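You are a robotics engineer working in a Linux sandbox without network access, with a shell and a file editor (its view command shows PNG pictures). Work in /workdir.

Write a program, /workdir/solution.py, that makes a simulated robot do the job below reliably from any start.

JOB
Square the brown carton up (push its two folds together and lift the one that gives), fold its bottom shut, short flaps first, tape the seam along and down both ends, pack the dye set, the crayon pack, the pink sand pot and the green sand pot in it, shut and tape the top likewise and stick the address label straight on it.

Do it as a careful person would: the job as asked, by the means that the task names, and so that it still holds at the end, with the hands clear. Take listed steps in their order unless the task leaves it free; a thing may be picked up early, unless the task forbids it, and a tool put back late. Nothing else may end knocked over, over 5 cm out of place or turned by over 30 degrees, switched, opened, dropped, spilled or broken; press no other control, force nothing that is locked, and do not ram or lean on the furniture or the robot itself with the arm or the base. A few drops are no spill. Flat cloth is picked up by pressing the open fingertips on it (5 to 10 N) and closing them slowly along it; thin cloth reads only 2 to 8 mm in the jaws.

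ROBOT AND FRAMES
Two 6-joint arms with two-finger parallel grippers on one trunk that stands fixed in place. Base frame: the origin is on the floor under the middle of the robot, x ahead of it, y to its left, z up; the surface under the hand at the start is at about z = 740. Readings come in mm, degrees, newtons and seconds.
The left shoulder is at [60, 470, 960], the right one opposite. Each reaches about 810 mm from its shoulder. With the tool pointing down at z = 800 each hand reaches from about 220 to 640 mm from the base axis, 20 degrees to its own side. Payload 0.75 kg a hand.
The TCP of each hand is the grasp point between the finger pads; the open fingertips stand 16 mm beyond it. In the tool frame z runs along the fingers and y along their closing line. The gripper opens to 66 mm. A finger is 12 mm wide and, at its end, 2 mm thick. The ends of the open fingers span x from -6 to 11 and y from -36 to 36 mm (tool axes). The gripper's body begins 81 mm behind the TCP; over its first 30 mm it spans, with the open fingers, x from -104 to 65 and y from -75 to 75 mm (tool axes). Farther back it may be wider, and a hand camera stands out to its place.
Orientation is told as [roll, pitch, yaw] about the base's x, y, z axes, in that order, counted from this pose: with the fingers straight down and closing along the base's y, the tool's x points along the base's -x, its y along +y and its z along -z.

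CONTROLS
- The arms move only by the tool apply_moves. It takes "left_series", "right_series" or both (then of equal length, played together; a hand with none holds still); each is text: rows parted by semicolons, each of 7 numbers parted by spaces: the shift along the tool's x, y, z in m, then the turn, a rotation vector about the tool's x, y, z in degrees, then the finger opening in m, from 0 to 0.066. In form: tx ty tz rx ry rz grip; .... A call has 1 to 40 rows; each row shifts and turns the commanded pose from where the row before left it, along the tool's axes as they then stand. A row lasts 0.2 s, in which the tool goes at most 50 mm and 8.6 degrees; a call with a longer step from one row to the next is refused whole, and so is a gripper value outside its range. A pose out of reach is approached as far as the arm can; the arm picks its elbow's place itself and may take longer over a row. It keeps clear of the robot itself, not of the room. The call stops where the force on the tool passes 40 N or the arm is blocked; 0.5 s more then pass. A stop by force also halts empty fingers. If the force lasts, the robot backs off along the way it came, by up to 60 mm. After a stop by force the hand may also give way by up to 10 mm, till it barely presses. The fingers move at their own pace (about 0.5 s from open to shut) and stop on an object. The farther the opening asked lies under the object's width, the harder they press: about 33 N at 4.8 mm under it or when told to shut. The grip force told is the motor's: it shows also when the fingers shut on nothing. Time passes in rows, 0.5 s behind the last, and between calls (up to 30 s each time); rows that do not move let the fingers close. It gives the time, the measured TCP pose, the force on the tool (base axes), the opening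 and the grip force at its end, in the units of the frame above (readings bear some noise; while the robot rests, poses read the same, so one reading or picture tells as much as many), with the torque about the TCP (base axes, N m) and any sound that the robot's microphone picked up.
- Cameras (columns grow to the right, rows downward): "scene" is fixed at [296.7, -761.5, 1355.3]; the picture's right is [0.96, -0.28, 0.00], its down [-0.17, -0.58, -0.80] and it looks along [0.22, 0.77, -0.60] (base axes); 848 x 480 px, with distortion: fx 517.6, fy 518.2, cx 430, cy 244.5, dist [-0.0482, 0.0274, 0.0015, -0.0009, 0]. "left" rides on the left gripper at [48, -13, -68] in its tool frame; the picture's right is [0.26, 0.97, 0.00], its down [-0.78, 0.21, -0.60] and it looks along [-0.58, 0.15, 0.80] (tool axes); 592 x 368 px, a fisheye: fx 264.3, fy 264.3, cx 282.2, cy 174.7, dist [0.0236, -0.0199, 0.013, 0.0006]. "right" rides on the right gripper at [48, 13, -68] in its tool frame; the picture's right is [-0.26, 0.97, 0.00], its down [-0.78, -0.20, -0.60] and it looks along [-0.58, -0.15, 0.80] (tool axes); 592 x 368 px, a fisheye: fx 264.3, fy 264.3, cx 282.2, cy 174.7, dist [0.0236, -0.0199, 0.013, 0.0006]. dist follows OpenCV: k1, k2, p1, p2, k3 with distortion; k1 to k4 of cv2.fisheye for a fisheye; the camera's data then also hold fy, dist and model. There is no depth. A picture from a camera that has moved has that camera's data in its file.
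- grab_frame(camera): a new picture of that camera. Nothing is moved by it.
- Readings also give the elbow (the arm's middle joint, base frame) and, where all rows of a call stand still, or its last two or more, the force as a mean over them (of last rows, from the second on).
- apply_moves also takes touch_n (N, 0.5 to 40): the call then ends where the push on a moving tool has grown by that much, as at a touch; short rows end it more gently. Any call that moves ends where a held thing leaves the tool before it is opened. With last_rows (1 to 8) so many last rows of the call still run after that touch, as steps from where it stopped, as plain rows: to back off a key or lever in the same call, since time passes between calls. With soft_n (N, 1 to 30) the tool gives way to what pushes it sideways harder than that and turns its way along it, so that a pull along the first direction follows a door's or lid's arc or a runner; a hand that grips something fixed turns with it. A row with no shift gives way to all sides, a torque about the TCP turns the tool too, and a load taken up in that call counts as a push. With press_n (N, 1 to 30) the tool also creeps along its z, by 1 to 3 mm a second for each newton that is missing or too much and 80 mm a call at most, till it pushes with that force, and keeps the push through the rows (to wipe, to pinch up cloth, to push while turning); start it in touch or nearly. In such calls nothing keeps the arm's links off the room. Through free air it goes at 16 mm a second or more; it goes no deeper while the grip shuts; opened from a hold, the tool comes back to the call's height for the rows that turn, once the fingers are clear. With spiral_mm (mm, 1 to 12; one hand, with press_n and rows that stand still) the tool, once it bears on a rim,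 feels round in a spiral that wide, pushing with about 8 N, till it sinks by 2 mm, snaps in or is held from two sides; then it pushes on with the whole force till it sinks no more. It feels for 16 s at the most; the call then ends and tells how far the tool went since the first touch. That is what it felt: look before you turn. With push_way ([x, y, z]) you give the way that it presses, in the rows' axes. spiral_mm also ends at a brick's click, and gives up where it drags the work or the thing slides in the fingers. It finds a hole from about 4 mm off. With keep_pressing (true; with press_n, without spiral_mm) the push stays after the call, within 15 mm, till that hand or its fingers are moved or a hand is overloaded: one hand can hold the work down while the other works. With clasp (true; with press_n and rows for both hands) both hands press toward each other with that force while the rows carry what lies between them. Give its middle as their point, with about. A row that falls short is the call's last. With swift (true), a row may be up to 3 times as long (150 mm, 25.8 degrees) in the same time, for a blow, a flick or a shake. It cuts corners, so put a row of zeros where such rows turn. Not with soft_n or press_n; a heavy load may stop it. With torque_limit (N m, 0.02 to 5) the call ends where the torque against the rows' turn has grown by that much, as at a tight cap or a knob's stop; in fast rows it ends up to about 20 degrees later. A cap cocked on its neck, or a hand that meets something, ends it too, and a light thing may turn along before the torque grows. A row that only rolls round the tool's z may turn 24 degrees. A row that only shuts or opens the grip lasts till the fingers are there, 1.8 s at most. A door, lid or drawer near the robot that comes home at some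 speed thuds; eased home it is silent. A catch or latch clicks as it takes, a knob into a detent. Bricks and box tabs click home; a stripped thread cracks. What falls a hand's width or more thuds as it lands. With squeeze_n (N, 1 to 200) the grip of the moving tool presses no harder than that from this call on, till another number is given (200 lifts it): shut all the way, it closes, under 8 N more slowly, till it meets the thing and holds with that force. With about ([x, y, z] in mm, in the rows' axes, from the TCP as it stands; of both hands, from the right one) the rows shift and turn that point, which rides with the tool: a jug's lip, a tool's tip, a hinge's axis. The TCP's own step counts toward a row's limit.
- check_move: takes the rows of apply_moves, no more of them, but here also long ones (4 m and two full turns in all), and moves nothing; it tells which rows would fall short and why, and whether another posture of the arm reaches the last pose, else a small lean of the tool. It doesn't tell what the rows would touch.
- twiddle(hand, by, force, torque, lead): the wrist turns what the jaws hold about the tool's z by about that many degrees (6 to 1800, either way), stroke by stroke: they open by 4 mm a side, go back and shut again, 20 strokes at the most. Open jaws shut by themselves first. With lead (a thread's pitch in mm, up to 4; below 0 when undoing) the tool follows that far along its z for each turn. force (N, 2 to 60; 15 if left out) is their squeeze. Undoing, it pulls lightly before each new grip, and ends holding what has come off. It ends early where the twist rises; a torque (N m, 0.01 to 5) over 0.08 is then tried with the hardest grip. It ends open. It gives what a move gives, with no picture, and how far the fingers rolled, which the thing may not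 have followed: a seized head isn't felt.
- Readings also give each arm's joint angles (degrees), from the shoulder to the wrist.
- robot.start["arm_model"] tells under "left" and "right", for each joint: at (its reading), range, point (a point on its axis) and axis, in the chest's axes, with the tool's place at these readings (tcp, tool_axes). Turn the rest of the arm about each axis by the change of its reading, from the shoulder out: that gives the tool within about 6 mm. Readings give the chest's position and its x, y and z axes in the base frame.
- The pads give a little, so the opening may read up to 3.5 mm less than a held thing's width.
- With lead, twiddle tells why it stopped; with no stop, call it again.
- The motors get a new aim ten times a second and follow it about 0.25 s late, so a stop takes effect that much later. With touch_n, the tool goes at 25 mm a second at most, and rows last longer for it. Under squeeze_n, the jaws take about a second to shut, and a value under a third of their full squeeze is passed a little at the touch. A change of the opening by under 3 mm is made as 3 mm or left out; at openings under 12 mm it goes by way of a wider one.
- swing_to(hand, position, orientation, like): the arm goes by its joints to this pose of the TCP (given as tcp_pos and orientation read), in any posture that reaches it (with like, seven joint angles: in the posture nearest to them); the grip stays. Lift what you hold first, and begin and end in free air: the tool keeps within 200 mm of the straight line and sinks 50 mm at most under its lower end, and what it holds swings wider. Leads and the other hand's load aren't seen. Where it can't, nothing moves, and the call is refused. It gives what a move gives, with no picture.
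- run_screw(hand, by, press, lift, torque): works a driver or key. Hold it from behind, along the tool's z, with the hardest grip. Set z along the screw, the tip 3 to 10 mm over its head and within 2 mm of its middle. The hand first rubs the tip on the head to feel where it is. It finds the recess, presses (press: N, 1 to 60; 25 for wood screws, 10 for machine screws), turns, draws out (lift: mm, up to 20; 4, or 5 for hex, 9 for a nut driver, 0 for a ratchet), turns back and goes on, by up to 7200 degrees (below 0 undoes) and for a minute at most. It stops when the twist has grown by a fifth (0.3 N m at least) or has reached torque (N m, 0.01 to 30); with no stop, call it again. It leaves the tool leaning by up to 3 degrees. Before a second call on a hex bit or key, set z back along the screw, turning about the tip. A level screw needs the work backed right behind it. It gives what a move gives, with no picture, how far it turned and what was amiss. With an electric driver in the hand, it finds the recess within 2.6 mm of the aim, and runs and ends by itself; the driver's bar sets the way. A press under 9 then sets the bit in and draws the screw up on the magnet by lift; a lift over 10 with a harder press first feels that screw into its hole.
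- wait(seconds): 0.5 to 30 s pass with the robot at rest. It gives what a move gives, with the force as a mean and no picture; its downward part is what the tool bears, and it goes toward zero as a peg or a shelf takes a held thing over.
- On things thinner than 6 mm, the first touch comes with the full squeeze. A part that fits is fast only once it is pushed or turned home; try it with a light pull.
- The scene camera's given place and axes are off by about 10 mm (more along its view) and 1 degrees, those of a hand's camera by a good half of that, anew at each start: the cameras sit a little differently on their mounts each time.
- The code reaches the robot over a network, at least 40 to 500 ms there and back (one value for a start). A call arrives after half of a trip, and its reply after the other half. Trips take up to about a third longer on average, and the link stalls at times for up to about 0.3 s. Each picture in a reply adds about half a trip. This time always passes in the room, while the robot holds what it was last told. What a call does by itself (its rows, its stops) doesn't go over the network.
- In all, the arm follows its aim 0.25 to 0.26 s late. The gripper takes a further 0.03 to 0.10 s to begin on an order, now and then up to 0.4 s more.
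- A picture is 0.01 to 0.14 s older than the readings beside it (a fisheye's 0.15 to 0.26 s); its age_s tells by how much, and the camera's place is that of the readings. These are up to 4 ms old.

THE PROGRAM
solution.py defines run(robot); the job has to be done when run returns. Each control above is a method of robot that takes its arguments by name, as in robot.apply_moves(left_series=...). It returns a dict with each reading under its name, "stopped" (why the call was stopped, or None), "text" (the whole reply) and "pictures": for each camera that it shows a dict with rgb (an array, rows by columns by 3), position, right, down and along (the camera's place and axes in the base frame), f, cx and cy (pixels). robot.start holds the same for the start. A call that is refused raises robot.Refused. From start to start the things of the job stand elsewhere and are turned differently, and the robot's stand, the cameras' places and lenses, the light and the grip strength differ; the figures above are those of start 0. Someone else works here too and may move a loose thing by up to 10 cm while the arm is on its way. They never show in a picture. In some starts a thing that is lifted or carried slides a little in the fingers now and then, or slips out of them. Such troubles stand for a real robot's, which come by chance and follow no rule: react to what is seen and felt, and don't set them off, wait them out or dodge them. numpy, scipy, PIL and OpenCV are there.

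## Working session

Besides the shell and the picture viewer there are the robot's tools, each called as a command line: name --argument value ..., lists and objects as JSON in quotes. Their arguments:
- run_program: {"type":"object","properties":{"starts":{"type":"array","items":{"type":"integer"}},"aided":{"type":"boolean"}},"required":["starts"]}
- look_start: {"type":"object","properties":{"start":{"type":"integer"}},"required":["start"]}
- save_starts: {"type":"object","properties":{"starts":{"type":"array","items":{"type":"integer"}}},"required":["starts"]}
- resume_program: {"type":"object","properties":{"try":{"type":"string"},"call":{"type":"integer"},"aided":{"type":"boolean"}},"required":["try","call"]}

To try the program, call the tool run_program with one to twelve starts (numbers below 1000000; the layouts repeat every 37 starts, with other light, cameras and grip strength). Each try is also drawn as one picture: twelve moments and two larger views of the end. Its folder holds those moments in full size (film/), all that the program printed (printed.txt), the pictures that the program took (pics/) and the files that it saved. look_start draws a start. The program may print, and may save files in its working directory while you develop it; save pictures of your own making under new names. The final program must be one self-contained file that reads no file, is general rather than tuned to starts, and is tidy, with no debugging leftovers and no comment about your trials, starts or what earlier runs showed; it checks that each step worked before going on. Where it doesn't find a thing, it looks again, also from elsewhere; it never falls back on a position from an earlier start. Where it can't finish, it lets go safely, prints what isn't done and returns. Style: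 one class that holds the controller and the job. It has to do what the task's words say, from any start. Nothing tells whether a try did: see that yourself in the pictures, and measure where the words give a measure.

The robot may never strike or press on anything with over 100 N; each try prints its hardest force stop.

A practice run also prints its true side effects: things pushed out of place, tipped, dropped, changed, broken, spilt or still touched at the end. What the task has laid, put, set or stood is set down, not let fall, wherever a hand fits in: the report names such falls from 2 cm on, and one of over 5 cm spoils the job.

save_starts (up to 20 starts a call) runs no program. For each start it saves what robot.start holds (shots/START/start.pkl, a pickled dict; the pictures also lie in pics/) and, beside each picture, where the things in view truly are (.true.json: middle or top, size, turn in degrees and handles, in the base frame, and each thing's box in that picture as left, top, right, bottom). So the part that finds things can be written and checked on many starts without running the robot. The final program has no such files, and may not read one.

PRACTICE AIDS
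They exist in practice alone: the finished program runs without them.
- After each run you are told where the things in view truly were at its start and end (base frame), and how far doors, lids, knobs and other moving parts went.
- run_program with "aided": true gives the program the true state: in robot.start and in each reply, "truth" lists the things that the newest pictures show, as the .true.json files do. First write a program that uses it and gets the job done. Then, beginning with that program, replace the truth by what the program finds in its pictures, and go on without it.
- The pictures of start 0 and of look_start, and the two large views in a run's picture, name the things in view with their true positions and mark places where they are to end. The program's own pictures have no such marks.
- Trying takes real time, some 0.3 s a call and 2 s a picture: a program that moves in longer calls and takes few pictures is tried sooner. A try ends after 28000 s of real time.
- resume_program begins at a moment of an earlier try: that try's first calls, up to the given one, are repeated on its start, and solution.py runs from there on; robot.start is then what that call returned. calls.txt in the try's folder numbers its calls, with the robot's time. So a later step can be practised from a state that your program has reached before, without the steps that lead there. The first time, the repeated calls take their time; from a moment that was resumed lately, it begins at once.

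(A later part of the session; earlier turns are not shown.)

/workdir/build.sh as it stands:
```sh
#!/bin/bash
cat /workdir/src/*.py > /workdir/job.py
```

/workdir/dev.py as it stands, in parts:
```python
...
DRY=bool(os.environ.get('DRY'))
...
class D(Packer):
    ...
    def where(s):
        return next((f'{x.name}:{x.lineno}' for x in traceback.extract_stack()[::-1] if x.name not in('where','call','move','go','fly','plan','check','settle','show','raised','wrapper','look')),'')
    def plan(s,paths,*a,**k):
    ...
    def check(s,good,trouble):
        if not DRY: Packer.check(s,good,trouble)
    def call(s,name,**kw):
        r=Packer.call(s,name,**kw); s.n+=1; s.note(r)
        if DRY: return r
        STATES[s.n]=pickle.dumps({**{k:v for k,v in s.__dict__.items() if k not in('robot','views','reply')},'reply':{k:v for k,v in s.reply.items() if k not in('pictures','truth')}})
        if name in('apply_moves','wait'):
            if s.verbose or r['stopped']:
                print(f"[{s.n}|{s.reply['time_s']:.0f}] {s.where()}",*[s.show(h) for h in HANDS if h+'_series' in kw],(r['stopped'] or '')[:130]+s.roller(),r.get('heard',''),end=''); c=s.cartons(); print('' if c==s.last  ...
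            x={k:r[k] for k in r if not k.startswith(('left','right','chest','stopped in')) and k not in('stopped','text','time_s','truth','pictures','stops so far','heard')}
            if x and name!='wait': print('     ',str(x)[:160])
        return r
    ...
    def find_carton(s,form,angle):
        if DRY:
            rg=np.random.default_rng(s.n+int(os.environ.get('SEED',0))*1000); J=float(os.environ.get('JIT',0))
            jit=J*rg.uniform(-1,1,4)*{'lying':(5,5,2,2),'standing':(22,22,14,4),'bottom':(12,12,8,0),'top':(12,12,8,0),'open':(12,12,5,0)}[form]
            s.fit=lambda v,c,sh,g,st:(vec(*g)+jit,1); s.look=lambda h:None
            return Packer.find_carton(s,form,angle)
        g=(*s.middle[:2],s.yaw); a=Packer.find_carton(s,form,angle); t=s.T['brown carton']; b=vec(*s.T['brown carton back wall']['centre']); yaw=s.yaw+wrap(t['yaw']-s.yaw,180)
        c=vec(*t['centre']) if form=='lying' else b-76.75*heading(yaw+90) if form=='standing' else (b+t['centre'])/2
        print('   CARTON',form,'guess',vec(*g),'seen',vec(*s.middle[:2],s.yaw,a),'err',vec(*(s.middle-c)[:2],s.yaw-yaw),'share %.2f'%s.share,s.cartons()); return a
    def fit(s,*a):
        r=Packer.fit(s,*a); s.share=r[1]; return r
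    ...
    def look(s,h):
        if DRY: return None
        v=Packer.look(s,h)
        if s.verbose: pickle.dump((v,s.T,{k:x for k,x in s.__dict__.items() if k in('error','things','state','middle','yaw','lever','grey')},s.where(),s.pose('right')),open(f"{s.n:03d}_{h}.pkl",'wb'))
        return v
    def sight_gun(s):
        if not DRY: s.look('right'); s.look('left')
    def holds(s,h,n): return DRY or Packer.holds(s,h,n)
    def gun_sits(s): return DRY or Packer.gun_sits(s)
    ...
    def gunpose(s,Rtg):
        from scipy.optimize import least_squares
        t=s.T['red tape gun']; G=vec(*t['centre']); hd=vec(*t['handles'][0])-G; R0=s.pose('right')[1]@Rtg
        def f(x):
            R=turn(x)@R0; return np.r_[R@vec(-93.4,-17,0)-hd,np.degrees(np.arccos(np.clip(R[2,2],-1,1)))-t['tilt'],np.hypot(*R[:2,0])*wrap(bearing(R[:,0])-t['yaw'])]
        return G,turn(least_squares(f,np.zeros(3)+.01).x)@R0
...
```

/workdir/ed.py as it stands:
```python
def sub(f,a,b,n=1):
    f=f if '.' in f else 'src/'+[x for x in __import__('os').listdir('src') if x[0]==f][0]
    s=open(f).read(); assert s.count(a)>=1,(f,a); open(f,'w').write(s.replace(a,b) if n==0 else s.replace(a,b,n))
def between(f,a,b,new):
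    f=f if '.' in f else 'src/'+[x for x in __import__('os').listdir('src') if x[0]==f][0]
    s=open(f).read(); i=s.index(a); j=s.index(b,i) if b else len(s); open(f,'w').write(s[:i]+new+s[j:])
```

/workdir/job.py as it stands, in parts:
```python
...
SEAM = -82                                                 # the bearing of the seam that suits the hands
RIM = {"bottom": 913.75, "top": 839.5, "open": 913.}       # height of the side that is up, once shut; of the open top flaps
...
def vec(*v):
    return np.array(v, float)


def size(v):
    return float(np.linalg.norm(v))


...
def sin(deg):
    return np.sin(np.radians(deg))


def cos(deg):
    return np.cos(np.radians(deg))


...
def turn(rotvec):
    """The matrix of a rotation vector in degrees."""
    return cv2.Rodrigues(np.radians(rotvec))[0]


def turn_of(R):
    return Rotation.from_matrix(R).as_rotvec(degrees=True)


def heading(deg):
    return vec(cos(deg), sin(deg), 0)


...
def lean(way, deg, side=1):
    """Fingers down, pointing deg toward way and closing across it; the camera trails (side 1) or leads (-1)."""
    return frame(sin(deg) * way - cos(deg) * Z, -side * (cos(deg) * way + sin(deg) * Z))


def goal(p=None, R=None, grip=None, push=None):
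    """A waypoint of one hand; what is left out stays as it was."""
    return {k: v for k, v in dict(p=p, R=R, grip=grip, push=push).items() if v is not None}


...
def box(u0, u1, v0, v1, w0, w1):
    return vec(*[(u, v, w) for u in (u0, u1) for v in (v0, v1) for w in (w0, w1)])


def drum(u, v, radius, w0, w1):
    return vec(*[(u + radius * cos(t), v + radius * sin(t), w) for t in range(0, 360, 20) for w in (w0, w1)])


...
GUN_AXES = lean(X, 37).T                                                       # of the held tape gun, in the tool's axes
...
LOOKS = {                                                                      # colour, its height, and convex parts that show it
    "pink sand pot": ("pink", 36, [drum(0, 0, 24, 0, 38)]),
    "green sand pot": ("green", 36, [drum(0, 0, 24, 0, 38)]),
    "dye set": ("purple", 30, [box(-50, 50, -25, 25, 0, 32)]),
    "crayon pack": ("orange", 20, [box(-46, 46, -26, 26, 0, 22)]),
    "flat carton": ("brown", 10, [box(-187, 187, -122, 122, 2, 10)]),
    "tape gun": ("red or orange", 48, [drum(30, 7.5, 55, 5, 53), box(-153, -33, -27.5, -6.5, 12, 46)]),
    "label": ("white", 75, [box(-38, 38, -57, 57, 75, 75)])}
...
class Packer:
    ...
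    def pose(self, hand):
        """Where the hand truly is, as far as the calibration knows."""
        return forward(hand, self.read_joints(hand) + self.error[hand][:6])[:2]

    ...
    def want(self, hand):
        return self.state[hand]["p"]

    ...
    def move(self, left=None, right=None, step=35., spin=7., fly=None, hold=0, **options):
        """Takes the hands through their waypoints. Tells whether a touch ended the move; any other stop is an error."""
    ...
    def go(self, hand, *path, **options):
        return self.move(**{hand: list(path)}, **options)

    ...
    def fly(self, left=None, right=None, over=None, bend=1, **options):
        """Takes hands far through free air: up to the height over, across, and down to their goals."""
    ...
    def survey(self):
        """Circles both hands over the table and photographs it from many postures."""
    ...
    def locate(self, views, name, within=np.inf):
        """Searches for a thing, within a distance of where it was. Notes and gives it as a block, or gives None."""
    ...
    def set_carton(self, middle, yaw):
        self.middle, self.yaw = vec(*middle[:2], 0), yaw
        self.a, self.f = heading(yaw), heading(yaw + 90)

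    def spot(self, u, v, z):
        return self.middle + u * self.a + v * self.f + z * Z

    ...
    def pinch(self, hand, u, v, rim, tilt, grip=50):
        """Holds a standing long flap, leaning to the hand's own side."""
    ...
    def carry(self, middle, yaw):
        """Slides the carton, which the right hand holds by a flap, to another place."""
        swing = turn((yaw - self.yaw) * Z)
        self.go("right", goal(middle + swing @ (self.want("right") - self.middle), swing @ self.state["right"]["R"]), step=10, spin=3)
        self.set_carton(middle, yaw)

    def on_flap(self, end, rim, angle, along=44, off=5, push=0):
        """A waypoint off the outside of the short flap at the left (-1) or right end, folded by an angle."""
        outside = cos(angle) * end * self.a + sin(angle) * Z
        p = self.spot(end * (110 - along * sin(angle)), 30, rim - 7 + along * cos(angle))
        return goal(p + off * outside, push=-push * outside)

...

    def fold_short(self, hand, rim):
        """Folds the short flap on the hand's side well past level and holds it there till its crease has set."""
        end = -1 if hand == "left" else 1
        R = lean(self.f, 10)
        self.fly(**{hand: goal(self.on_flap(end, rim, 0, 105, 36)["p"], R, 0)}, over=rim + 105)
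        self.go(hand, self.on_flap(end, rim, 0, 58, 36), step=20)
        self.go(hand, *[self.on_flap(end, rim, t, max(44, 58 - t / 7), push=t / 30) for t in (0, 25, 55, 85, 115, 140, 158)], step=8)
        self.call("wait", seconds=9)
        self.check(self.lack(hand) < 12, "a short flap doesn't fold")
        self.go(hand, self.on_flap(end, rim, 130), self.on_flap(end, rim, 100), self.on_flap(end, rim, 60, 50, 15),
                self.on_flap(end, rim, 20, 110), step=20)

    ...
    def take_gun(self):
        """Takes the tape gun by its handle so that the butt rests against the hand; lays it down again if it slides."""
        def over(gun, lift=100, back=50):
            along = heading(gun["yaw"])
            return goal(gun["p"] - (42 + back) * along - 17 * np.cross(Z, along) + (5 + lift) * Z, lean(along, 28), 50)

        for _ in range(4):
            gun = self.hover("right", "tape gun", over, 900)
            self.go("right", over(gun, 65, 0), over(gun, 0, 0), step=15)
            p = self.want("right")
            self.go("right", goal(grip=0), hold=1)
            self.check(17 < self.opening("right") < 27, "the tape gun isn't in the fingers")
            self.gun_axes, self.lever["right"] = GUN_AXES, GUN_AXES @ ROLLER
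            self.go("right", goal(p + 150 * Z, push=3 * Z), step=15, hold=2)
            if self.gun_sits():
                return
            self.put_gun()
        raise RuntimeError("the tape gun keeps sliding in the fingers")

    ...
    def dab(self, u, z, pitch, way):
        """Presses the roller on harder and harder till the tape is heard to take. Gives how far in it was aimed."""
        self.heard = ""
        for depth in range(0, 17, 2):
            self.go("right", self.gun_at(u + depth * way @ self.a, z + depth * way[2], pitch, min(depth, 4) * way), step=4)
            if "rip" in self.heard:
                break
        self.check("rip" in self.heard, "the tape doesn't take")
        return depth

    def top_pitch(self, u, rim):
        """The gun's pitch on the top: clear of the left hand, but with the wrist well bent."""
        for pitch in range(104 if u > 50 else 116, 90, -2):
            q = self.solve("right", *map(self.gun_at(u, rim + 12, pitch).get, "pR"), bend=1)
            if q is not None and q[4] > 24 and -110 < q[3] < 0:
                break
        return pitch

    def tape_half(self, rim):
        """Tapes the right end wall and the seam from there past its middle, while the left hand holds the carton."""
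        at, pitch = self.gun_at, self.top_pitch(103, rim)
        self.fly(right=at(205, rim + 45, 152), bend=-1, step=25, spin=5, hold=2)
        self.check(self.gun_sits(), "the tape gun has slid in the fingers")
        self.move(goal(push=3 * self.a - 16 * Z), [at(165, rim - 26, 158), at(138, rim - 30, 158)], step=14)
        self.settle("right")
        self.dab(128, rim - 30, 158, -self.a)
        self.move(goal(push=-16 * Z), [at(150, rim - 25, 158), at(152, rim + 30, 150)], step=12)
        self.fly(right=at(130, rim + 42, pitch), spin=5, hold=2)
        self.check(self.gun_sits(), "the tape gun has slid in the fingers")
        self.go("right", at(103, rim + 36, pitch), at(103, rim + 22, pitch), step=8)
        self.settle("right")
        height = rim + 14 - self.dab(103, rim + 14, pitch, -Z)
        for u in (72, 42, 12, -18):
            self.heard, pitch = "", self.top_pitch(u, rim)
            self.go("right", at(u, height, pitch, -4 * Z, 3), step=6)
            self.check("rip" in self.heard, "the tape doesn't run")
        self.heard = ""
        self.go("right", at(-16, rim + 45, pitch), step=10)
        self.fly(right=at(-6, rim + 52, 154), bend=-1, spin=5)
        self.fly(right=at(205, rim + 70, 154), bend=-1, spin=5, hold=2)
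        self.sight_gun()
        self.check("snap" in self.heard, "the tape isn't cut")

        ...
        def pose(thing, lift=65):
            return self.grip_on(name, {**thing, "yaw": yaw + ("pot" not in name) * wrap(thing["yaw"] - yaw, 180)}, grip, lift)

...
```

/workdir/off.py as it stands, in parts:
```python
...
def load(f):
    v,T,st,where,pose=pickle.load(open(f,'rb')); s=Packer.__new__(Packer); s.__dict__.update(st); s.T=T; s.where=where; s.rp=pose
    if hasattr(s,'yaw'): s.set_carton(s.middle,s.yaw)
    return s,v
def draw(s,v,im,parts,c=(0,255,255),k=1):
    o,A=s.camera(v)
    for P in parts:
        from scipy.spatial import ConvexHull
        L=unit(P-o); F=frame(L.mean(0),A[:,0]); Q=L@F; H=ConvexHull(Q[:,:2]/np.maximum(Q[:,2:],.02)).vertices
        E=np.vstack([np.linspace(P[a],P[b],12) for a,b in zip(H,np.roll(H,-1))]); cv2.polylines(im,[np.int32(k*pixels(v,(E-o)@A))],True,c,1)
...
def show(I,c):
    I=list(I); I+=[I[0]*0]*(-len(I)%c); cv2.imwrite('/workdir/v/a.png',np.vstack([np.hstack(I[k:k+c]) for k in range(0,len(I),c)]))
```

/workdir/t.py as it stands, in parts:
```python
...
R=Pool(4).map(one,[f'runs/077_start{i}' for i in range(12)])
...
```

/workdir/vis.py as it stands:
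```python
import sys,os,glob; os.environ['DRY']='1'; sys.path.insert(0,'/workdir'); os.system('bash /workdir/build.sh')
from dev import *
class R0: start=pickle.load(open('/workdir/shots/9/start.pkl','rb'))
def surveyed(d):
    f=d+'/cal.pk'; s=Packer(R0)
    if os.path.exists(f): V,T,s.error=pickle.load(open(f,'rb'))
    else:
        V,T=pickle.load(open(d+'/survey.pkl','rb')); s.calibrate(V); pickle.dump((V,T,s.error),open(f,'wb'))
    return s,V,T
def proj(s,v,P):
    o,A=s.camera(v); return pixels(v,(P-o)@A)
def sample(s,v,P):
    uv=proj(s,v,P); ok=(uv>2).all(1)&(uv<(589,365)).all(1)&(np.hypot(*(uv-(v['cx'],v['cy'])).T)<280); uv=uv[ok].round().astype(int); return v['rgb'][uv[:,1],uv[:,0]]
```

View /workdir/v/a.png

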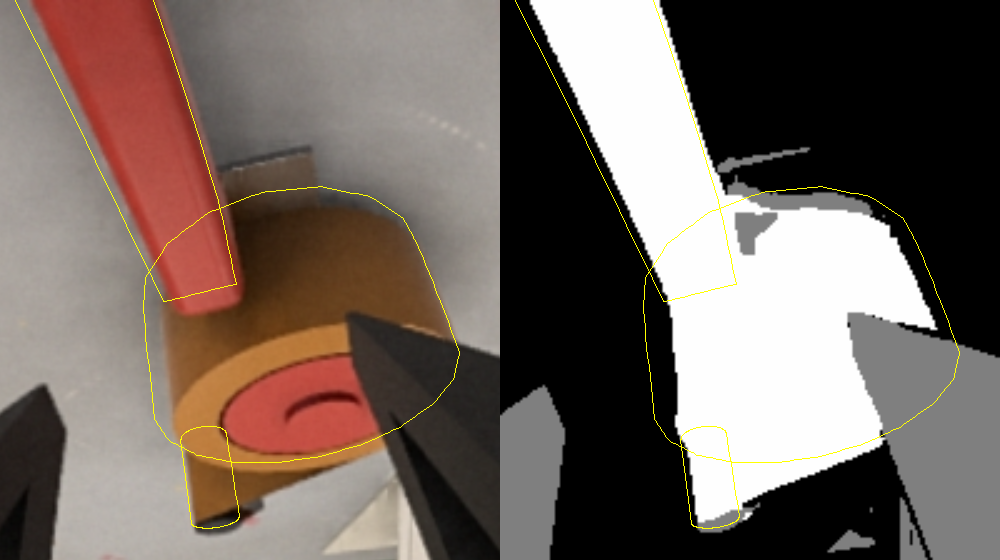

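```bash
cd /workdir && export OMP_NUM_THREADS=1 && cat t.py | head -20; python3 - <<'E'
from off import *
def parts(u,v,r,w0,w1,hv,hw,h0,h1): return [np.vstack([drum(u,v,r,w0,w1),drum(141,-50,12,w0,w1)]),box(-153,-20,hv-hw,hv+hw,h0,h1)]
for st,g in ((9,(5,-2.5,0)),(8,(6,-4,0))):
    views,T=pickle.load(open(f'runs/077_start{st}/survey.pkl','rb'))
    s,v=load(glob.glob(f'runs/080_start{st}/'+{9:'160',8:'192'}[st]+'_right.pkl')[0]); t=s.T['red tape gun']; G=vec(*t['centre'][:2],TABLE)+g; R=turn(t['yaw']*Z)
    for w in views: w.pop('play',0)
    V=[w for w in views if w['hand']=='right']+[v]*3
    print(s.fit(V,'red or orange',lambda *x:[G+p@R.T for p in parts(*x)],(32,7.5,48,5,53,-17,10,12,46),[1]*9))
E
```

```text
from vis import *
from multiprocessing import Pool
def one(d):
    s,V,T=surveyed(d); s.balance(V); o=d[-7:]; t0=time.process_time()
    for n in LOOKS:
        b=s.locate(V,n)
        if b is None: o+=f' {n} NONE'; continue
        k={'flat carton':'brown carton','tape gun':'red tape gun','label':'address label'}.get(n,n)
        t=min([T['sand pot 0'],T['sand pot 1']],key=lambda t:size(t['centre']-b['p'])) if 'pot' in n else T[k]
        e=b['p']-t['centre']-(75*heading(t['yaw']) if 'carton' in n else 0); e=e@turn(t['yaw']*Z) if n in('flat carton','tape gun','label') else e
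        o+=' %s %.0f,%.0f,%.0f(%.1f)'%(n[:2],*e[:2],0 if 'pot' in n else wrap(b['yaw']-t['yaw'],360 if 'gun' in n else 180),b['share'])
    e=s.table_edges(V); im=np.uint8(s.plan_view(V,'grey',TABLE)*120+128); im=cv2.cvtColor(im,cv2.COLOR_GRAY2BGR); im[int((e[0]-150)/5)]=im[:,int((e[1]+800)/5)]=(0,0,255)
    return o+f' {e} {time.process_time()-t0:.0f}s',im[::-1,::-1]
R=Pool(4).map(one,[f'runs/077_start{i}' for i in range(12)])
for o,im in R: print(o)
cv2.imwrite('v/a.png',np.vstack([np.hstack([r[1] for r in R[k:k+4]]) for k in (0,4,8)]))
(array([ 34.2,  12.5,  48. ,   6. ,  43. , -16. ,   9.2,  14. ,  42.8]), np.float32(0.67843163))
(array([ 32.5,   7.5,  50. ,   5. ,  44. , -16.2,   9. ,  15. ,  43.5]), np.float32(0.6651337))
```

```bash
cd /workdir && export OMP_NUM_THREADS=1 && python3 - <<'E'
from ed import *
sub('b','[drum(30, 7.5, 55, 5, 53), box(-153, -33, -27.5, -6.5, 12, 46)]','[np.vstack([drum(32.5, 8.5, 49.5, 5, 48), drum(141, -50, 12, 5, 48)]), box(-153, -20, -26, -7.5, 14, 44)]')
sub('b','("red or orange", 48,','("red or orange", 44,')
E
bash build.sh; sed -i "s/b\['share'\]/0/" t.py; python3 t.py | sed -E 's/\(0.0\)//g' | cut -c1-130; python3 - <<'E'
from off import *
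for f in ('080_start9/160_right','080_start8/192_right'):
    s,v=load(f'runs/{f}.pkl'); b=s.locate([v],'tape gun',130); print(b['p']-s.T['red tape gun']['centre'],b['yaw'])
E
```

```text
_start0 pi -2,6,0 gr 0,6,0 dy -1,5,0 cr -2,7,0 fl -2,1,1 ta 78,-20,141 la -7,-2,0 [275. 455.] 4s
_start1 pi -2,6,0 gr -4,4,0 dy -4,6,1 cr -2,4,0 fl -2,2,2 ta 82,-9,140 la -8,-2,1 [225. 450.] 4s
_start2 pi 2,-4,0 gr 1,-4,0 dy 0,-4,0 cr 2,-5,0 fl 9,-1,0 ta 67,-28,134 la 5,1,0 [230. 390.] 4s
_start3 pi 0,-1,0 gr 0,-2,0 dy -0,-2,-0 cr 0,-2,0 fl 6,-2,-1 ta 68,-19,140 la 3,-1,-1 [230. 345.] 4s
_start4 pi -8,6,0 gr -9,5,0 dy -8,7,0 cr -8,5,0 fl -3,4,0 ta 64,-19,134 la -6,-6,0 [220. 405.] 4s
_start5 pi -0,0,0 gr 0,0,0 dy -2,-0,-1 cr 0,0,-0 fl 7,-4,-0 ta 68,-21,142 la 2,1,-1 [275. 495.] 4s
_start6 pi -2,2,0 gr -0,2,0 dy -2,4,1 cr -0,2,0 fl 2,3,1 ta 79,-17,142 la -5,-1,0 [275. 450.] 4s
_start7 pi -2,0,0 gr -0,-2,0 dy 0,0,0 cr -2,-1,-0 fl -3,-6,-1 ta -9,-3,-0 la 4,-1,-1 [220. 545.] 4s
_start8 pi 6,-2,0 gr 6,-2,0 dy 5,-2,0 cr 6,-2,-0 fl 4,2,0 ta 76,-30,138 la 4,6,-0 [230. 445.] 4s
_start9 pi 7,0,0 gr 8,0,0 dy 6,0,0 cr 7,-0,-0 fl 2,5,0 ta 2,-2,0 la -0,9,0 [235. 495.] 4s
start10 pi -4,0,0 gr -4,0,0 dy -5,1,0 cr -3,1,0 fl 3,-7,0 ta 63,-19,140 la -1,-4,0 [175. 400.] 4s
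start11 pi 6,2,0 gr 6,2,0 dy 6,1,0 cr 6,0,-0 fl 3,3,0 ta 75,-21,140 la 1,6,0 [190. 400.] 4s
[ 20.    1.5 -29. ] 10.5
[  5.  -4. -29.] 9.5
```

```bash
cd /workdir && export OMP_NUM_THREADS=1 && python3 - <<'E'
from ed import *
sub('b','[np.vstack([drum(32.5, 8.5, 49.5, 5, 48), drum(141, -50, 12, 5, 48)]), box(-153, -20, -26, -7.5, 14, 44)]','''[drum(32.5, 8.5, 49.5, 5, 50), box(-153, -20, -26, -7.5, 14, 44),
                                       np.vstack([drum(70, 38, 1, 5, 50), drum(141, -50, 10, 5, 50)])]''')
sub('b','("red or orange", 44,','("red or orange", 46,')
E
bash build.sh; python3 t.py | sed -E 's/\(0.0\)//g' | awk '{print $1,$8,$9,$12,$13}' | tr '\n' ';'; python3 - <<'E'
from off import *
I=[]
for f in ('080_start9/160_right','080_start8/192_right'):
    s,v=load(f'runs/{f}.pkl'); b=s.locate([v],'tape gun',130); print(b['p']-s.T['red tape gun']['centre'],b['yaw'])
    im=cv2.resize(v['rgb'][...,::-1],None,fx=2,fy=2); draw(s,v,im,[b['p']+p@turn(b['yaw']*Z).T for p in LOOKS['tape gun'][2]],k=2); I.append(im[0:460,400:840])
show(I,2)
E
```

```text
_start0 cr -2,7,0 ta 7,-1,0;_start1 cr -2,4,0 ta 13,7,-0;_start2 cr 2,-5,0 ta -3,-1,-2;_start3 cr 0,-2,0 ta 1,-2,-2;_start4 cr -8,5,0 ta -2,0,-1;_start5 cr 0,0,-0 ta -4,-2,-0;_start6 cr -0,2,0 ta 9,-1,-0;_start7 cr -2,-1,-0 ta -6,-4,-2;_start8 cr 6,-2,-0 ta 5,-7,-2;_start9 cr 7,-0,-0 ta 6,-4,-1;start10 cr -3,1,0 ta -5,-2,-2;start11 cr 6,0,-0 ta 6,-3,-2;[  6.   -2.5 -29. ] 9.5
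[  0.5  -5.  -29. ] 9.5
```

View /workdir/v/a.png

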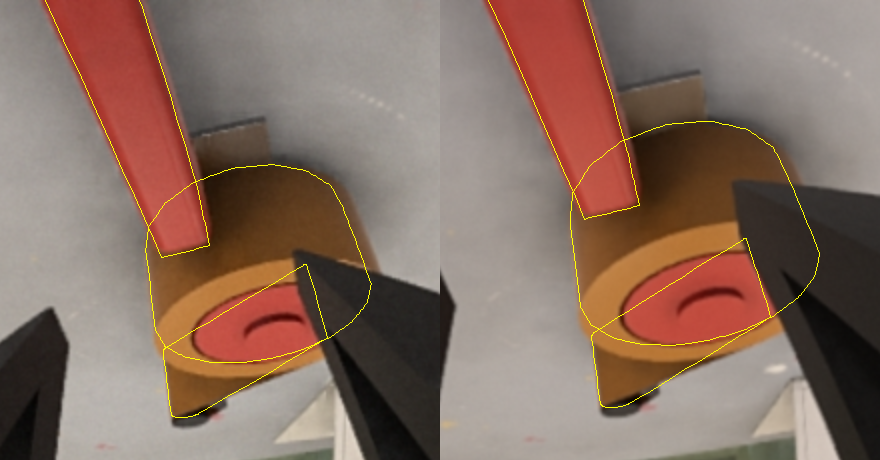

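```bash
cd /workdir && export OMP_NUM_THREADS=1 && python3 - <<'E'
from ed import *
sub('b','drum(32.5, 8.5, 49.5, 5, 50)','drum(32.5, 8.5, 50.5, 5, 52)')
sub('h','''        def over(gun, lift=100, back=50):
            along = heading(gun["yaw"])
            return goal(gun["p"] - (42 + back) * along - 17 * np.cross(Z, along) + (5 + lift) * Z, lean(along, 28), 50)
''','''        def over(gun, lift=140, back=75, tilt=5):
            along = heading(gun["yaw"])
            return goal(gun["p"] - (42 + back) * along - 17 * np.cross(Z, along) + (5 + lift) * Z, lean(along, tilt), 66)
''')
sub('h','over(gun, 65, 0), over(gun, 0, 0), step=15','over(gun, 70, 0, 28), over(gun, 0, 0, 28), step=18')
sub('h','''        self.fly(right=at(205, rim + 45, 152), bend=-1, step=25, spin=5, hold=2)
''','''        self.fly(right=at(150, rim + 25, pitch), step=25, spin=5, hold=2)
        self.check(self.gun_sits(), "the tape gun has slid in the fingers")
        self.fly(right=at(205, rim + 45, 152), bend=-1, step=25, spin=5, hold=2)
''')
sub('h','for depth in range(0, 17, 2):','for depth in range(0, 25, 3):')
sub('h','''            self.heard, pitch = "", self.top_pitch(u, rim)
            self.go("right", at(u, height, pitch, -4 * Z, 3), step=6)
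            self.check("rip" in self.heard, "the tape doesn't run")
''','''            self.heard, pitch = "", self.top_pitch(u, rim)
            self.go("right", at(u, height, pitch, -4 * Z, 3), step=6)
            for _ in range(3):
                if "rip" not in self.heard:
                    height -= 2
                    self.go("right", *[at(u + back, height, pitch, -4 * Z, 3) for back in (35, 0)], step=6)
            self.check("rip" in self.heard, "the tape doesn't run")
''')
between('g','    def on_flap','    def fold_short','''    def on_flap(self, end, rim, angle, along=44, off=5, push=0, v=30):
        """A waypoint off the outside of the short flap at the left (-1) or right end, folded by an angle."""
        outside = cos(angle) * end * self.a + sin(angle) * Z
        p = self.spot(end * (110 - along * sin(angle)), v, rim - 7 + along * cos(angle))
        return goal(p + off * outside, push=-push * outside)

    def strain(self):
        """By how much the hands lack their places relative to each other."""
        return size(self.pose("left")[0] - self.want("left") - self.pose("right")[0] + self.want("right"))

    def lock_square(self, shift):
        """Carries the slanting walls against two fingers, which square them, and folds the first flap between the long ones."""
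        def on(*numbers):
            return self.on_flap(-1, rim, *numbers, v=17)

        rim, a, angles = RIM["bottom"], heading(SEAM), (0, 20, 40, 60, 80, 102)
        self.pinch("right", 20, 1, rim, 30, 32)
        self.carry(self.station + shift * a, SEAM)
        self.set_carton(self.station, SEAM)
        self.fly(goal(on(0, 105, 36)["p"], lean(a, 50), 36), over=rim + 105)
        self.go("left", on(0, 60, 30), step=20)
        self.move(on(0, 60, 10, 2), goal(self.want("right") - shift * a, push=-3 * a), step=8)
        for push in (4, 6, 8):
            self.move([on(t, 60 - t / 9, 3, push * (1 - t / 200)) for t in angles], [goal(push=-push * cos(t / 1.5) * a) for t in angles], step=7)
            self.call("wait", seconds=4)
            folded = self.strain() < 14
            self.move([on(55, 54, 12), on(10, 110) if folded else on(0, 62, 15)], goal(push=O), step=20)
            if folded:
                return
        raise RuntimeError("the walls don't come square")

''')
sub('dev.py','''        if not DRY: s.look('right'); s.look('left')
''','''        if DRY: return
        s.look('right'); s.look('left')
        if 'red tape gun' not in s.T or 'take_gun' in s.where(): return
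        G,R=s.gunpose(GUN_AXES); p,T=s.pose('right'); lever=T.T@(G+s.gauge+R@vec(141,-50,0)-p); print('   TRUE LEVER',GUN_AXES.T@lever,'turn',turn_of(GUN_AXES.T@T.T@R))
        if size((GUN_AXES.T@(lever-s.lever['right']))[::2])>8: s.lever['right']=lever; print('   USED')
''')
sub('dev.py',"        print('   CARTON',form","        s.gauge=(s.middle-c)*(1,1,0); print('   CARTON',form")
sub('dev.py',"'settle','show'","'settle','sight_gun','gun_sits','show'")
E
bash build.sh; JIT=1 python3 plan.py 9 0 7 | cut -c1-350
```

```text
0 PLACE [ 445.9 -213.8 -104. ] -> [ 440. -140.  -90.] STATION [380. -10.   0.] 30 parks 2 13s 
7 PLACE [409.1 -30.7 -54. ] -> [380. -40. -83.] STATION [380. -10.   0.] 30 parks 2 14s right DECK@stand_up; right SINGULAR@put_gun; right SINGULAR@take_gun
```

run_program --starts '[0,1,7,8,9]' --aided true

```text
start 0: the program ran to its end; ended at 416 s after 198 calls; force stops 0; side effects: party carton back bottom is still touched; party carton front bottom is still touched; party gun is still touched; picture: runs/081_start0/film.png
truly, at the start (base frame, mm): brown carton middle [464.0, -141.0, 742.0], turned -104.0 degrees; dye set middle [428.0, 112.0, 756.0], turned 67.0 degrees; brown carton inside top [423.0, -131.0, 818.0], turned -104.0 degrees; crayon pack middle [457.0, 285.0, 751.0], turned -161.0 degrees; sand pot middle [350.0, 237.0, 759.0], turned 131.0 degrees; sand pot middle [535.0, 89.0, 759.0], turned -62.0 degrees; address label middle [578.0, 244.0, 815.0], turned -103.0 degrees; label feeder middle [603.0, 237.0, 777.0], turned -103.0 degrees; brown carton left bottom flap middle [392.0, -87.0, 748.0], turned to 0.0 degrees (shut 90.0, open 0.0); brown carton front bottom flap middle [380.0, -121.0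, 742.0], turned to 0.0 degrees (shut 90.0, open 0.0); brown carton back bottom flap middle [344.0, -266.0, 751.0], turned to 0.0 degrees (shut 90.0, open 0.0); brown carton left wall middle [472.0, -107.0, 748.0], turned to 2.0 degrees (shut 90.0, open 0.0); brown carton right bottom flap middle [340.0, -301.0, 744.0], turned to -0.0 degrees (shut 90.0, open 0.0); brown carton back wall middle [428.0, -287.0, 751.0], turned to 178.0 degrees (shut 90.0, open 0.0); brown carton right wall middle [420.0, -321.0, 744.0], turned to 2.0 degrees (shut 90.0, open 0.0); brown carton left top flap middle [552.0, -127.0, 748.0], turned to 0.0 degrees (shut 90.0, open 0.0)
truly, at the end (base frame, mm): brown carton middle [305.0, -12.0, 864.0], turned -77.0 degrees; dye set middle [553.0, 395.0, 756.0], turned 172.0 degrees; brown carton inside top [380.0, 6.0, 906.0], turned -77.0 degrees; sand pot middle [535.0, 89.0, 759.0], turned -62.0 degrees; address label middle [578.0, 244.0, 815.0], turned -103.0 degrees; brown carton left bottom flap middle [362.0, 74.0, 907.0], turned to 91.1 degrees (shut 90.0, open 0.0); brown carton left wall middle [355.0, 112.0, 864.0], turned to 87.4 degrees (shut 90.0, open 0.0); brown carton front bottom flap middle [342.0, -3.0, 912.0], turned to 90.3 degrees (shut 90.0, open 0.0); brown carton back bottom flap middle [419.0, 9.0, 912.0], turned to 90.4 degrees (shut 90.0, open 0.0); brown carton back wall middle [456.0, 18.0, 864.0], turned to 92.6 degrees (shut 90.0, open 0.0); brown carton left top flap middle [355.0, 113.0, 782.0], turned to -1.1 degrees (shut 90.0, open 0.0); brown carton right bottom flap middle [399.0, -68.0, 905.0], turned to 94.6 degrees (shut 90.0, open 0.0); red tape gun middle [404.0, -202.0, 826.0], turned 113.0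 degrees; brown carton front top flap middle [306.0, -11.0, 778.0], turned to 1.4 degrees (shut 90.0, open 0.0); brown carton right wall middle [406.0, -106.0, 864.0], turned to 87.4 degrees (shut 90.0, open 0.0); brown carton right top flap middle [401.0, -78.0, 795.0], turned to 48.7 degrees (shut 90.0, open 0.0)
truly, parts that move: brown carton left bottom flap turns from 90 (shut) to 0 (open) degrees: 0 at the start, 0 to 147.7 on the way, 91.1 at the end; brown carton front bottom flap turns from 90 (shut) to 0 (open) degrees: 0 at the start, -1.5 to 90.4 on the way, 90.3 at the end; brown carton back bottom flap turns from 90 (shut) to 0 (open) degrees: 0 at the start, -11.1 to 90.5 on the way, 90.4 at the end; brown carton left wall turns from 90 (shut) to 0 (open) degrees: 2 at the start, 2 to 104.2 on the way, 87.4 at the end; brown carton right bottom flap turns from 90 (shut) to 0 (open) degrees: -0 at the start, -0 to 155.2 on the way, 94.6 at the end; brown carton back wall turns from 90 (shut) to 0 (open) degrees: 178 at the start, 75.8 to 178 on the way, 92.6 at the end; brown carton right wall turns from 90 (shut) to 0 (open) degrees: 2 at the start, 2 to 104.2 on the way, 87.4 at the end; brown carton left top flap turns from 90 (shut) to 0 (open) degrees: 0 at the start, -1.2 to 0 on the way, -1.1 at the end

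start 1: the program ran to its end; ended at 365 s after 188 calls; force stops 1, the hardest at 53 N; side effects: party carton back bottom is still touched; party carton front bottom is still touched; picture: runs/081_start1/film.png
truly, at the start (base frame, mm): brown carton middle [412.0, -152.0, 742.0], turned -95.0 degrees; dye set middle [480.0, 259.0, 756.0], turned 137.0 degrees; brown carton inside top [370.0, -149.0, 818.0], turned -95.0 degrees; crayon pack middle [339.0, 110.0, 751.0], turned -112.0 degrees; sand pot middle [483.0, 127.0, 759.0], turned 9.0 degrees; sand pot middle [347.0, 278.0, 759.0], turned 121.0 degrees; address label middle [601.0, 114.0, 815.0], turned -89.0 degrees; brown carton back wall middle [400.0, -302.0, 751.0], turned to 178.0 degrees (shut 90.0, open 0.0); brown carton left wall middle [415.0, -117.0, 748.0], turned to 2.0 degrees (shut 90.0, open 0.0); brown carton front top flap middle [498.0, -159.0, 742.0], turned to 0.0 degrees (shut 90.0, open 0.0); brown carton front bottom flap middle [326.0, -145.0, 742.0], turned to 0.0 degrees (shut 90.0, open 0.0); brown carton left top flap middle [497.0, -124.0, 748.0], turned to 0.0 degrees (shut 90.0, open 0.0); brown carton back top flap middle [486.0, -309.0, 751.0], turned to 0.0 degrees (shut 90.0, open 0.0); brown carton left bottom flap middle [333.0, -111.0, 748.0], turned to 0.0 degrees (shut 90.0, open 0.0); brown carton back bottom flap middle [314.0, -295.0, 751.0], turned to 0.0 degrees (shut 90.0, open 0.0); leaflet middle [760.0, -188.0, 873.0], turned -81.0 degrees
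truly, at the end (base frame, mm): brown carton middle [309.0, -19.0, 864.0], turned -74.0 degrees; dye set middle [525.0, 274.0, 756.0], turned 157.0 degrees; brown carton inside top [383.0, 2.0, 906.0], turned -74.0 degrees; crayon pack middle [586.0, 353.0, 751.0], turned -13.0 degrees; sand pot middle [283.0, 318.0, 759.0], turned -65.0 degrees; sand pot middle [380.0, 375.0, 759.0], turned -74.0 degrees; address label middle [601.0, 114.0, 815.0], turned -89.0 degrees; brown carton left bottom flap middle [363.0, 69.0, 905.0], turned to 94.9 degrees (shut 90.0, open 0.0); brown carton left wall middle [354.0, 106.0, 864.0], turned to 87.4 degrees (shut 90.0, open 0.0); red tape gun middle [446.0, -539.0, 769.0], turned 8.0 degrees; brown carton front bottom flap middle [346.0, -9.0, 913.0], turned to 89.0 degrees (shut 90.0, open 0.0); brown carton back bottom flap middle [422.0, 6.0, 913.0], turned to 89.0 degrees (shut 90.0, open 0.0); brown carton back wall middle [459.0, 16.0, 864.0], turned to 92.6 degrees (shut 90.0, open 0.0); brown carton left top flap middle [354.0, 107.0, 782.0], turned to -1.3 degrees (shut 90.0, open 0.0); brown carton right bottom flap middle [406.0, -72.0, 905.0], turned to 94.7 degrees (shut 90.0, open 0.0); brown carton front top flap middle [311.0, -19.0, 778.0], turned to 1.8 degrees (shut 90.0, open 0.0)
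truly, parts that move: brown carton back wall turns from 90 (shut) to 0 (open) degrees: 178 at the start, 77.1 to 178 on the way, 92.6 at the end; brown carton left wall turns from 90 (shut) to 0 (open) degrees: 2 at the start, 2 to 102.9 on the way, 87.4 at the end; brown carton front top flap turns from 90 (shut) to 0 (open) degrees: 0 at the start, -0.5 to 2.5 on the way, 1.8 at the end; brown carton front bottom flap turns from 90 (shut) to 0 (open) degrees: 0 at the start, -1.5 to 90.5 on the way, 89 at the end; brown carton left top flap turns from 90 (shut) to 0 (open) degrees: 0 at the start, -1.9 to 0 on the way, -1.3 at the end; brown carton back top flap turns from 90 (shut) to 0 (open) degrees: 0 at the start, -0.7 to 4 on the way, 1.2 at the end; brown carton left bottom flap turns from 90 (shut) to 0 (open) degrees: 0 at the start, 0 to 155.6 on the way, 94.9 at the end; brown carton back bottom flap turns from 90 (shut) to 0 (open) degrees: 0 at the start, -8.3 to 90.5 on the way, 89 at the end

start 7: the program ran to its end; ended at 464 s after 204 calls; force stops 0; side effects: none; picture: runs/081_start7/film.png
truly, at the start (base frame, mm): brown carton middle [365.0, 30.0, 742.0], turned -54.0 degrees; dye set middle [311.0, 353.0, 756.0], turned -177.0 degrees; brown carton inside top [331.0, 5.0, 818.0], turned -54.0 degrees; crayon pack middle [444.0, 246.0, 751.0], turned -174.0 degrees; sand pot middle [318.0, 256.0, 759.0], turned 157.0 degrees; sand pot middle [479.0, 351.0, 759.0], turned -52.0 degrees; address label middle [563.0, 171.0, 815.0], turned -92.0 degrees; brown carton left bottom flap middle [277.0, 10.0, 748.0], turned to 0.0 degrees (shut 90.0, open 0.0); brown carton front bottom flap middle [295.0, -20.0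, 742.0], turned to 0.0 degrees (shut 90.0, open 0.0); brown carton left wall middle [345.0, 58.0, 748.0], turned to 2.0 degrees (shut 90.0, open 0.0); brown carton back bottom flap middle [382.0, -142.0, 751.0], turned to 0.0 degrees (shut 90.0, open 0.0); label feeder middle [589.0, 170.0, 777.0], turned -92.0 degrees; brown carton back wall middle [452.0, -92.0, 751.0], turned to 178.0 degrees (shut 90.0, open 0.0); brown carton left top flap middle [412.0, 106.0, 748.0], turned to 0.0 degrees (shut 90.0, open 0.0); brown carton right bottom flap middle [406.0, -169.0, 744.0], turned to -0.0 degrees (shut 90.0, open 0.0); brown carton front top flap middle [435.0, 80.0, 742.0], turned to 0.0 degrees (shut 90.0, open 0.0)
truly, at the end (base frame, mm): brown carton middle [307.0, -5.0, 864.0], turned -76.0 degrees; dye set middle [311.0, 353.0, 756.0], turned -177.0 degrees; brown carton inside top [381.0, 13.0, 906.0], turned -76.0 degrees; crayon pack middle [496.0, 467.0, 751.0], turned -131.0 degrees; sand pot middle [374.0, 442.0, 759.0], turned -28.0 degrees; sand pot middle [479.0, 351.0, 759.0], turned -52.0 degrees; address label middle [563.0, 171.0, 815.0], turned -92.0 degrees; brown carton left bottom flap middle [363.0, 81.0, 906.0], turned to 93.9 degrees (shut 90.0, open 0.0); brown carton left wall middle [356.0, 119.0, 864.0], turned to 87.4 degrees (shut 90.0, open 0.0); brown carton front bottom flap middle [344.0, 4.0, 912.0], turned to 90.4 degrees (shut 90.0, open 0.0); brown carton back bottom flap middle [420.0, 16.0, 912.0], turned to 90.4 degrees (shut 90.0, open 0.0); brown carton back wall middle [457.0, 25.0, 864.0], turned to 92.6 degrees (shut 90.0, open 0.0); brown carton left top flap middle [356.0, 120.0, 782.0], turned to -1.3 degrees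 (shut 90.0, open 0.0); brown carton right bottom flap middle [401.0, -61.0, 905.0], turned to 94.7 degrees (shut 90.0, open 0.0); red tape gun middle [448.0, -447.0, 769.0], turned 8.0 degrees; brown carton back top flap middle [457.0, 25.0, 778.0], turned to 1.3 degrees (shut 90.0, open 0.0)
truly, parts that move: brown carton left bottom flap turns from 90 (shut) to 0 (open) degrees: 0 at the start, 0 to 155.2 on the way, 93.9 at the end; brown carton front bottom flap turns from 90 (shut) to 0 (open) degrees: 0 at the start, -1.1 to 90.4 on the way, 90.4 at the end; brown carton left wall turns from 90 (shut) to 0 (open) degrees: 2 at the start, 2 to 103 on the way, 87.4 at the end; brown carton back bottom flap turns from 90 (shut) to 0 (open) degrees: 0 at the start, -7.6 to 90.5 on the way, 90.4 at the end; brown carton back wall turns from 90 (shut) to 0 (open) degrees: 178 at the start, 77 to 178 on the way, 92.6 at the end; brown carton left top flap turns from 90 (shut) to 0 (open) degrees: 0 at the start, -1.5 to 0.3 on the way, -1.3 at the end; brown carton right bottom flap turns from 90 (shut) to 0 (open) degrees: -0 at the start, -0.1 to 155.3 on the way, 94.7 at the end; brown carton front top flap turns from 90 (shut) to 0 (open) degrees: 0 at the start, -0.2 to 2.7 on the way, 1.3 at the end

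start 8: the program ran to its end; ended at 84 s after 48 calls; force stops 0; side effects: none; picture: runs/081_start8/film.png
truly, at the start (base frame, mm): brown carton middle [410.0, -125.0, 742.0], turned -90.0 degrees; dye set middle [307.0, 108.0, 756.0], turned -90.0 degrees; brown carton inside top [368.0, -125.0, 818.0], turned -90.0 degrees; crayon pack middle [401.0, 52.0, 751.0], turned 14.0 degrees; sand pot middle [334.0, 235.0, 759.0], turned 51.0 degrees; sand pot middle [442.0, 179.0, 759.0], turned -70.0 degrees; address label middle [555.0, 140.0, 815.0], turned -90.0 degrees; brown carton left bottom flap middle [328.0, -90.0, 748.0], turned to 0.0 degrees (shut 90.0, open 0.0); brown carton front bottom flap middle [324.0, -125.0, 742.0], turned to 0.0 degrees (shut 90.0, open 0.0); brown carton left wall middle [410.0, -90.0, 748.0], turned to 2.0 degrees (shut 90.0, open 0.0); brown carton back bottom flap middle [324.0, -275.0, 751.0], turned to 0.0 degrees (shut 90.0, open 0.0); brown carton back wall middle [410.0, -275.0, 751.0], turned to 178.0 degrees (shut 90.0, open 0.0); brown carton left top flap middle [492.0, -90.0, 748.0], turned to 0.0 degrees (shut 90.0, open 0.0); brown carton right bottom flap middle [328.0, -310.0, 744.0], turned to -0.0 degrees (shut 90.0, open 0.0); brown carton front top flap middle [496.0, -125.0, 742.0], turned to 0.0 degrees (shut 90.0, open 0.0); label feeder middle [581.0, 140.0, 777.0], turned -90.0 degrees
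truly, at the end (base frame, mm): brown carton middle [410.0, -125.0, 742.0], turned -90.0 degrees; dye set middle [499.0, 285.0, 756.0], turned -23.0 degrees; brown carton inside top [368.0, -125.0, 818.0], turned -90.0 degrees; crayon pack middle [398.0, 53.0, 751.0], turned 16.0 degrees; sand pot middle [334.0, 235.0, 759.0], turned 51.0 degrees; sand pot middle [442.0, 179.0, 759.0], turned -70.0 degrees; address label middle [555.0, 140.0, 815.0], turned -90.0 degrees; brown carton left wall middle [410.0, -90.0, 748.0], turned to 2.0 degrees (shut 90.0, open 0.0); brown carton left bottom flap middle [328.0, -90.0, 748.0], turned to 0.0 degrees (shut 90.0, open 0.0); brown carton left top flap middle [492.0, -90.0, 748.0], turned to 0.0 degrees (shut 90.0, open 0.0); brown carton front bottom flap middle [324.0, -125.0, 742.0], turned to 0.0 degrees (shut 90.0, open 0.0); label feeder middle [581.0, 140.0, 777.0], turned -90.0 degrees; brown carton front top flap middle [496.0, -125.0, 742.0], turned to 0.0 degrees (shut 90.0, open 0.0); brown carton back wall middle [410.0, -275.0, 751.0], turned to 178.0 degrees (shut 90.0, open 0.0); brown carton right wall middle [410.0, -310.0, 744.0], turned to 2.0 degrees (shut 90.0, open 0.0); brown carton back bottom flap middle [324.0, -275.0, 751.0], turned to 0.0 degrees (shut 90.0, open 0.0)
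truly, parts that move: brown carton left bottom flap turns from 90 (shut) to 0 (open) degrees: 0 at the start, 0 to 0 on the way, 0 at the end; brown carton front bottom flap turns from 90 (shut) to 0 (open) degrees: 0 at the start, 0 to 0 on the way, 0 at the end; brown carton left wall turns from 90 (shut) to 0 (open) degrees: 2 at the start, 2 to 2 on the way, 2 at the end; brown carton back bottom flap turns from 90 (shut) to 0 (open) degrees: 0 at the start, 0 to 0 on the way, 0 at the end; brown carton back wall turns from 90 (shut) to 0 (open) degrees: 178 at the start, 178 to 178 on the way, 178 at the end; brown carton left top flap turns from 90 (shut) to 0 (open) degrees: 0 at the start, 0 to 0 on the way, 0 at the end; brown carton right bottom flap turns from 90 (shut) to 0 (open) degrees: -0 at the start, -0 to -0 on the way, -0 at the end; brown carton front top flap turns from 90 (shut) to 0 (open) degrees: 0 at the start, 0 to 0 on the way, 0 at the end

start 9: the program ran to its end; ended at 64 s after 36 calls; force stops 0; side effects: none; picture: runs/081_start9/film.png
truly, at the start (base frame, mm): brown carton middle [437.0, -64.0, 742.0], turned -93.0 degrees; dye set middle [321.0, 134.0, 756.0], turned 102.0 degrees; brown carton inside top [395.0, -62.0, 818.0], turned -93.0 degrees; crayon pack middle [460.0, 193.0, 751.0], turned 107.0 degrees; sand pot middle [335.0, 304.0, 759.0], turned -78.0 degrees; sand pot middle [422.0, 339.0, 759.0], turned -13.0 degrees; address label middle [611.0, 151.0, 815.0], turned -103.0 degrees; brown carton left bottom flap middle [356.0, -25.0, 748.0], turned to 0.0 degrees (shut 90.0, open 0.0); brown carton front bottom flap middle [351.0, -60.0, 742.0], turned to 0.0 degrees (shut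 90.0, open 0.0); brown carton left wall middle [439.0, -29.0, 748.0], turned to 2.0 degrees (shut 90.0, open 0.0); brown carton back bottom flap middle [343.0, -209.0, 751.0], turned to 0.0 degrees (shut 90.0, open 0.0); brown carton left top flap middle [521.0, -33.0, 748.0], turned to 0.0 degrees (shut 90.0, open 0.0); brown carton back wall middle [429.0, -214.0, 751.0], turned to 178.0 degrees (shut 90.0, open 0.0); brown carton front top flap middle [523.0, -69.0, 742.0], turned to 0.0 degrees (shut 90.0, open 0.0); brown carton right bottom flap middle [345.0, -245.0, 744.0], turned to -0.0 degrees (shut 90.0, open 0.0); brown carton right wall middle [427.0, -249.0, 744.0], turned to 2.0 degrees (shut 90.0, open 0.0)
truly, at the end (base frame, mm): brown carton middle [437.0, -64.0, 742.0], turned -93.0 degrees; dye set middle [321.0, 134.0, 756.0], turned 102.0 degrees; brown carton inside top [395.0, -62.0, 818.0], turned -93.0 degrees; crayon pack middle [461.0, 192.0, 751.0], turned 105.0 degrees; sand pot middle [422.0, 339.0, 759.0], turned -13.0 degrees; address label middle [611.0, 151.0, 815.0], turned -103.0 degrees; label feeder middle [637.0, 145.0, 777.0], turned -103.0 degrees; brown carton left wall middle [439.0, -29.0, 748.0], turned to 2.0 degrees (shut 90.0, open 0.0); brown carton left top flap middle [521.0, -33.0, 748.0], turned to 0.0 degrees (shut 90.0, open 0.0); brown carton left bottom flap middle [356.0, -25.0, 748.0], turned to 0.0 degrees (shut 90.0, open 0.0); brown carton right wall middle [427.0, -249.0, 744.0], turned to 2.0 degrees (shut 90.0, open 0.0); brown carton front top flap middle [523.0, -69.0, 742.0], turned to 0.0 degrees (shut 90.0, open 0.0); brown carton right bottom flap middle [345.0, -245.0, 744.0], turned to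 -0.0 degrees (shut 90.0, open 0.0); brown carton back wall middle [429.0, -214.0, 751.0], turned to 178.0 degrees (shut 90.0, open 0.0); brown carton front bottom flap middle [351.0, -60.0, 742.0], turned to 0.0 degrees (shut 90.0, open 0.0); brown carton back bottom flap middle [343.0, -209.0, 751.0], turned to 0.0 degrees (shut 90.0, open 0.0)
truly, parts that move: brown carton left bottom flap turns from 90 (shut) to 0 (open) degrees: 0 at the start, 0 to 0 on the way, 0 at the end; brown carton front bottom flap turns from 90 (shut) to 0 (open) degrees: 0 at the start, 0 to 0 on the way, 0 at the end; brown carton left wall turns from 90 (shut) to 0 (open) degrees: 2 at the start, 2 to 2 on the way, 2 at the end; brown carton back bottom flap turns from 90 (shut) to 0 (open) degrees: 0 at the start, 0 to 0 on the way, 0 at the end; brown carton left top flap turns from 90 (shut) to 0 (open) degrees: 0 at the start, 0 to 0 on the way, 0 at the end; brown carton back wall turns from 90 (shut) to 0 (open) degrees: 178 at the start, 178 to 178 on the way, 178 at the end; brown carton front top flap turns from 90 (shut) to 0 (open) degrees: 0 at the start, 0 to 0 on the way, 0 at the end; brown carton right bottom flap turns from 90 (shut) to 0 (open) degrees: -0 at the start, -0 to -0 on the way, -0 at the end
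```

```bash
cd /workdir && ./sm 081 3 "STEP [4-9]|NOT SEEN|USED"
```

```text
== 081_start0
STEP 4 taping the bottom call 161 wall 983 cpu 12
[196|414] dab:932 r 465,-265,929 e -5,10,5 g27 F7  roller 71,-47,-149 RO 258,71,64 
[197|416] dab:932 r 466,-265,929 e -4,7,5 g27 F8  roller 71,-47,-149 RO 258,71,65 
FAIL RuntimeError("the tape doesn't take") ['job:3', 'go_on:87', '<lambda>:1309', 'tape:1011', 'tape_half:955']
== 081_start1
STEP 4 taping the bottom call 174 wall 1030 cpu 14
[186|364] take_gun:895 r 418,-561,746 e 0,-1,1 g66 F29  
[187|365] take_gun:897 r 415,-542,746 e -3,19,1 g53 F23 stopped in row 1 (right hand): the force on the tool passed its limit at 53 N (the readings are from after the stop); the commande  | 384,-2,864 y-74 t90 bbf89 fbf89 lbf95 lw
FAIL RuntimeError('an arm was stopped: stopped in row 1 (right hand): the force on the tool passed its limit at 53 N (the readings are from after the stop); the commanded pose is now the measured one') ['job:3', 'go_on:87', '<lamb
== 081_start7
STEP 4 taping the bottom call 150 wall 1024 cpu 12
   USED
[202|461] find_carton:679 l 362,82,978 e -1,-0,3 g66 F2 r 406,-470,976 e -0,1,2 g50 F4  
[203|464] find_carton:679 l 350,126,991 e 20,-68,-23 g66 F6 r 380,-367,993 e 50,-181,-21 g66 F5  
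FAIL RuntimeError('an arm was stopped: right hand out of reach, approached as far as the arm can') ['job:3', 'go_on:87', '<lambda>:1309', 'tape:1004', 'find_carton:101']
== 081_start8
[46|81] take:1080 l 407,50,745 e -1,0,-2 g51 F6  
[47|84] take:1081 l 407,48,809 e -0,-2,2 g45 F1 stopped in row 5 (left hand): the held thing left the tool; the commanded pose is now the measured one 
FAIL RuntimeError('an arm was stopped: stopped in row 5 (left hand): the held thing left the tool; the commanded pose is now the measured one') ['job:3', 'go_on:87', 'make_room:1272', 'park:82', 'park:1115']
== 081_start9
[34|60] take:1080 l 463,194,744 e -3,1,-3 g51 F6  
[35|63] take:1081 l 466,192,807 e -0,-1,0 g45 F3 stopped in row 5 (left hand): the held thing left the tool; the commanded pose is now the measured one 
FAIL RuntimeError('an arm was stopped: stopped in row 5 (left hand): the held thing left the tool; the commanded pose is now the measured one') ['job:3', 'go_on:87', 'make_room:1272', 'park:82', 'park:1115']
```

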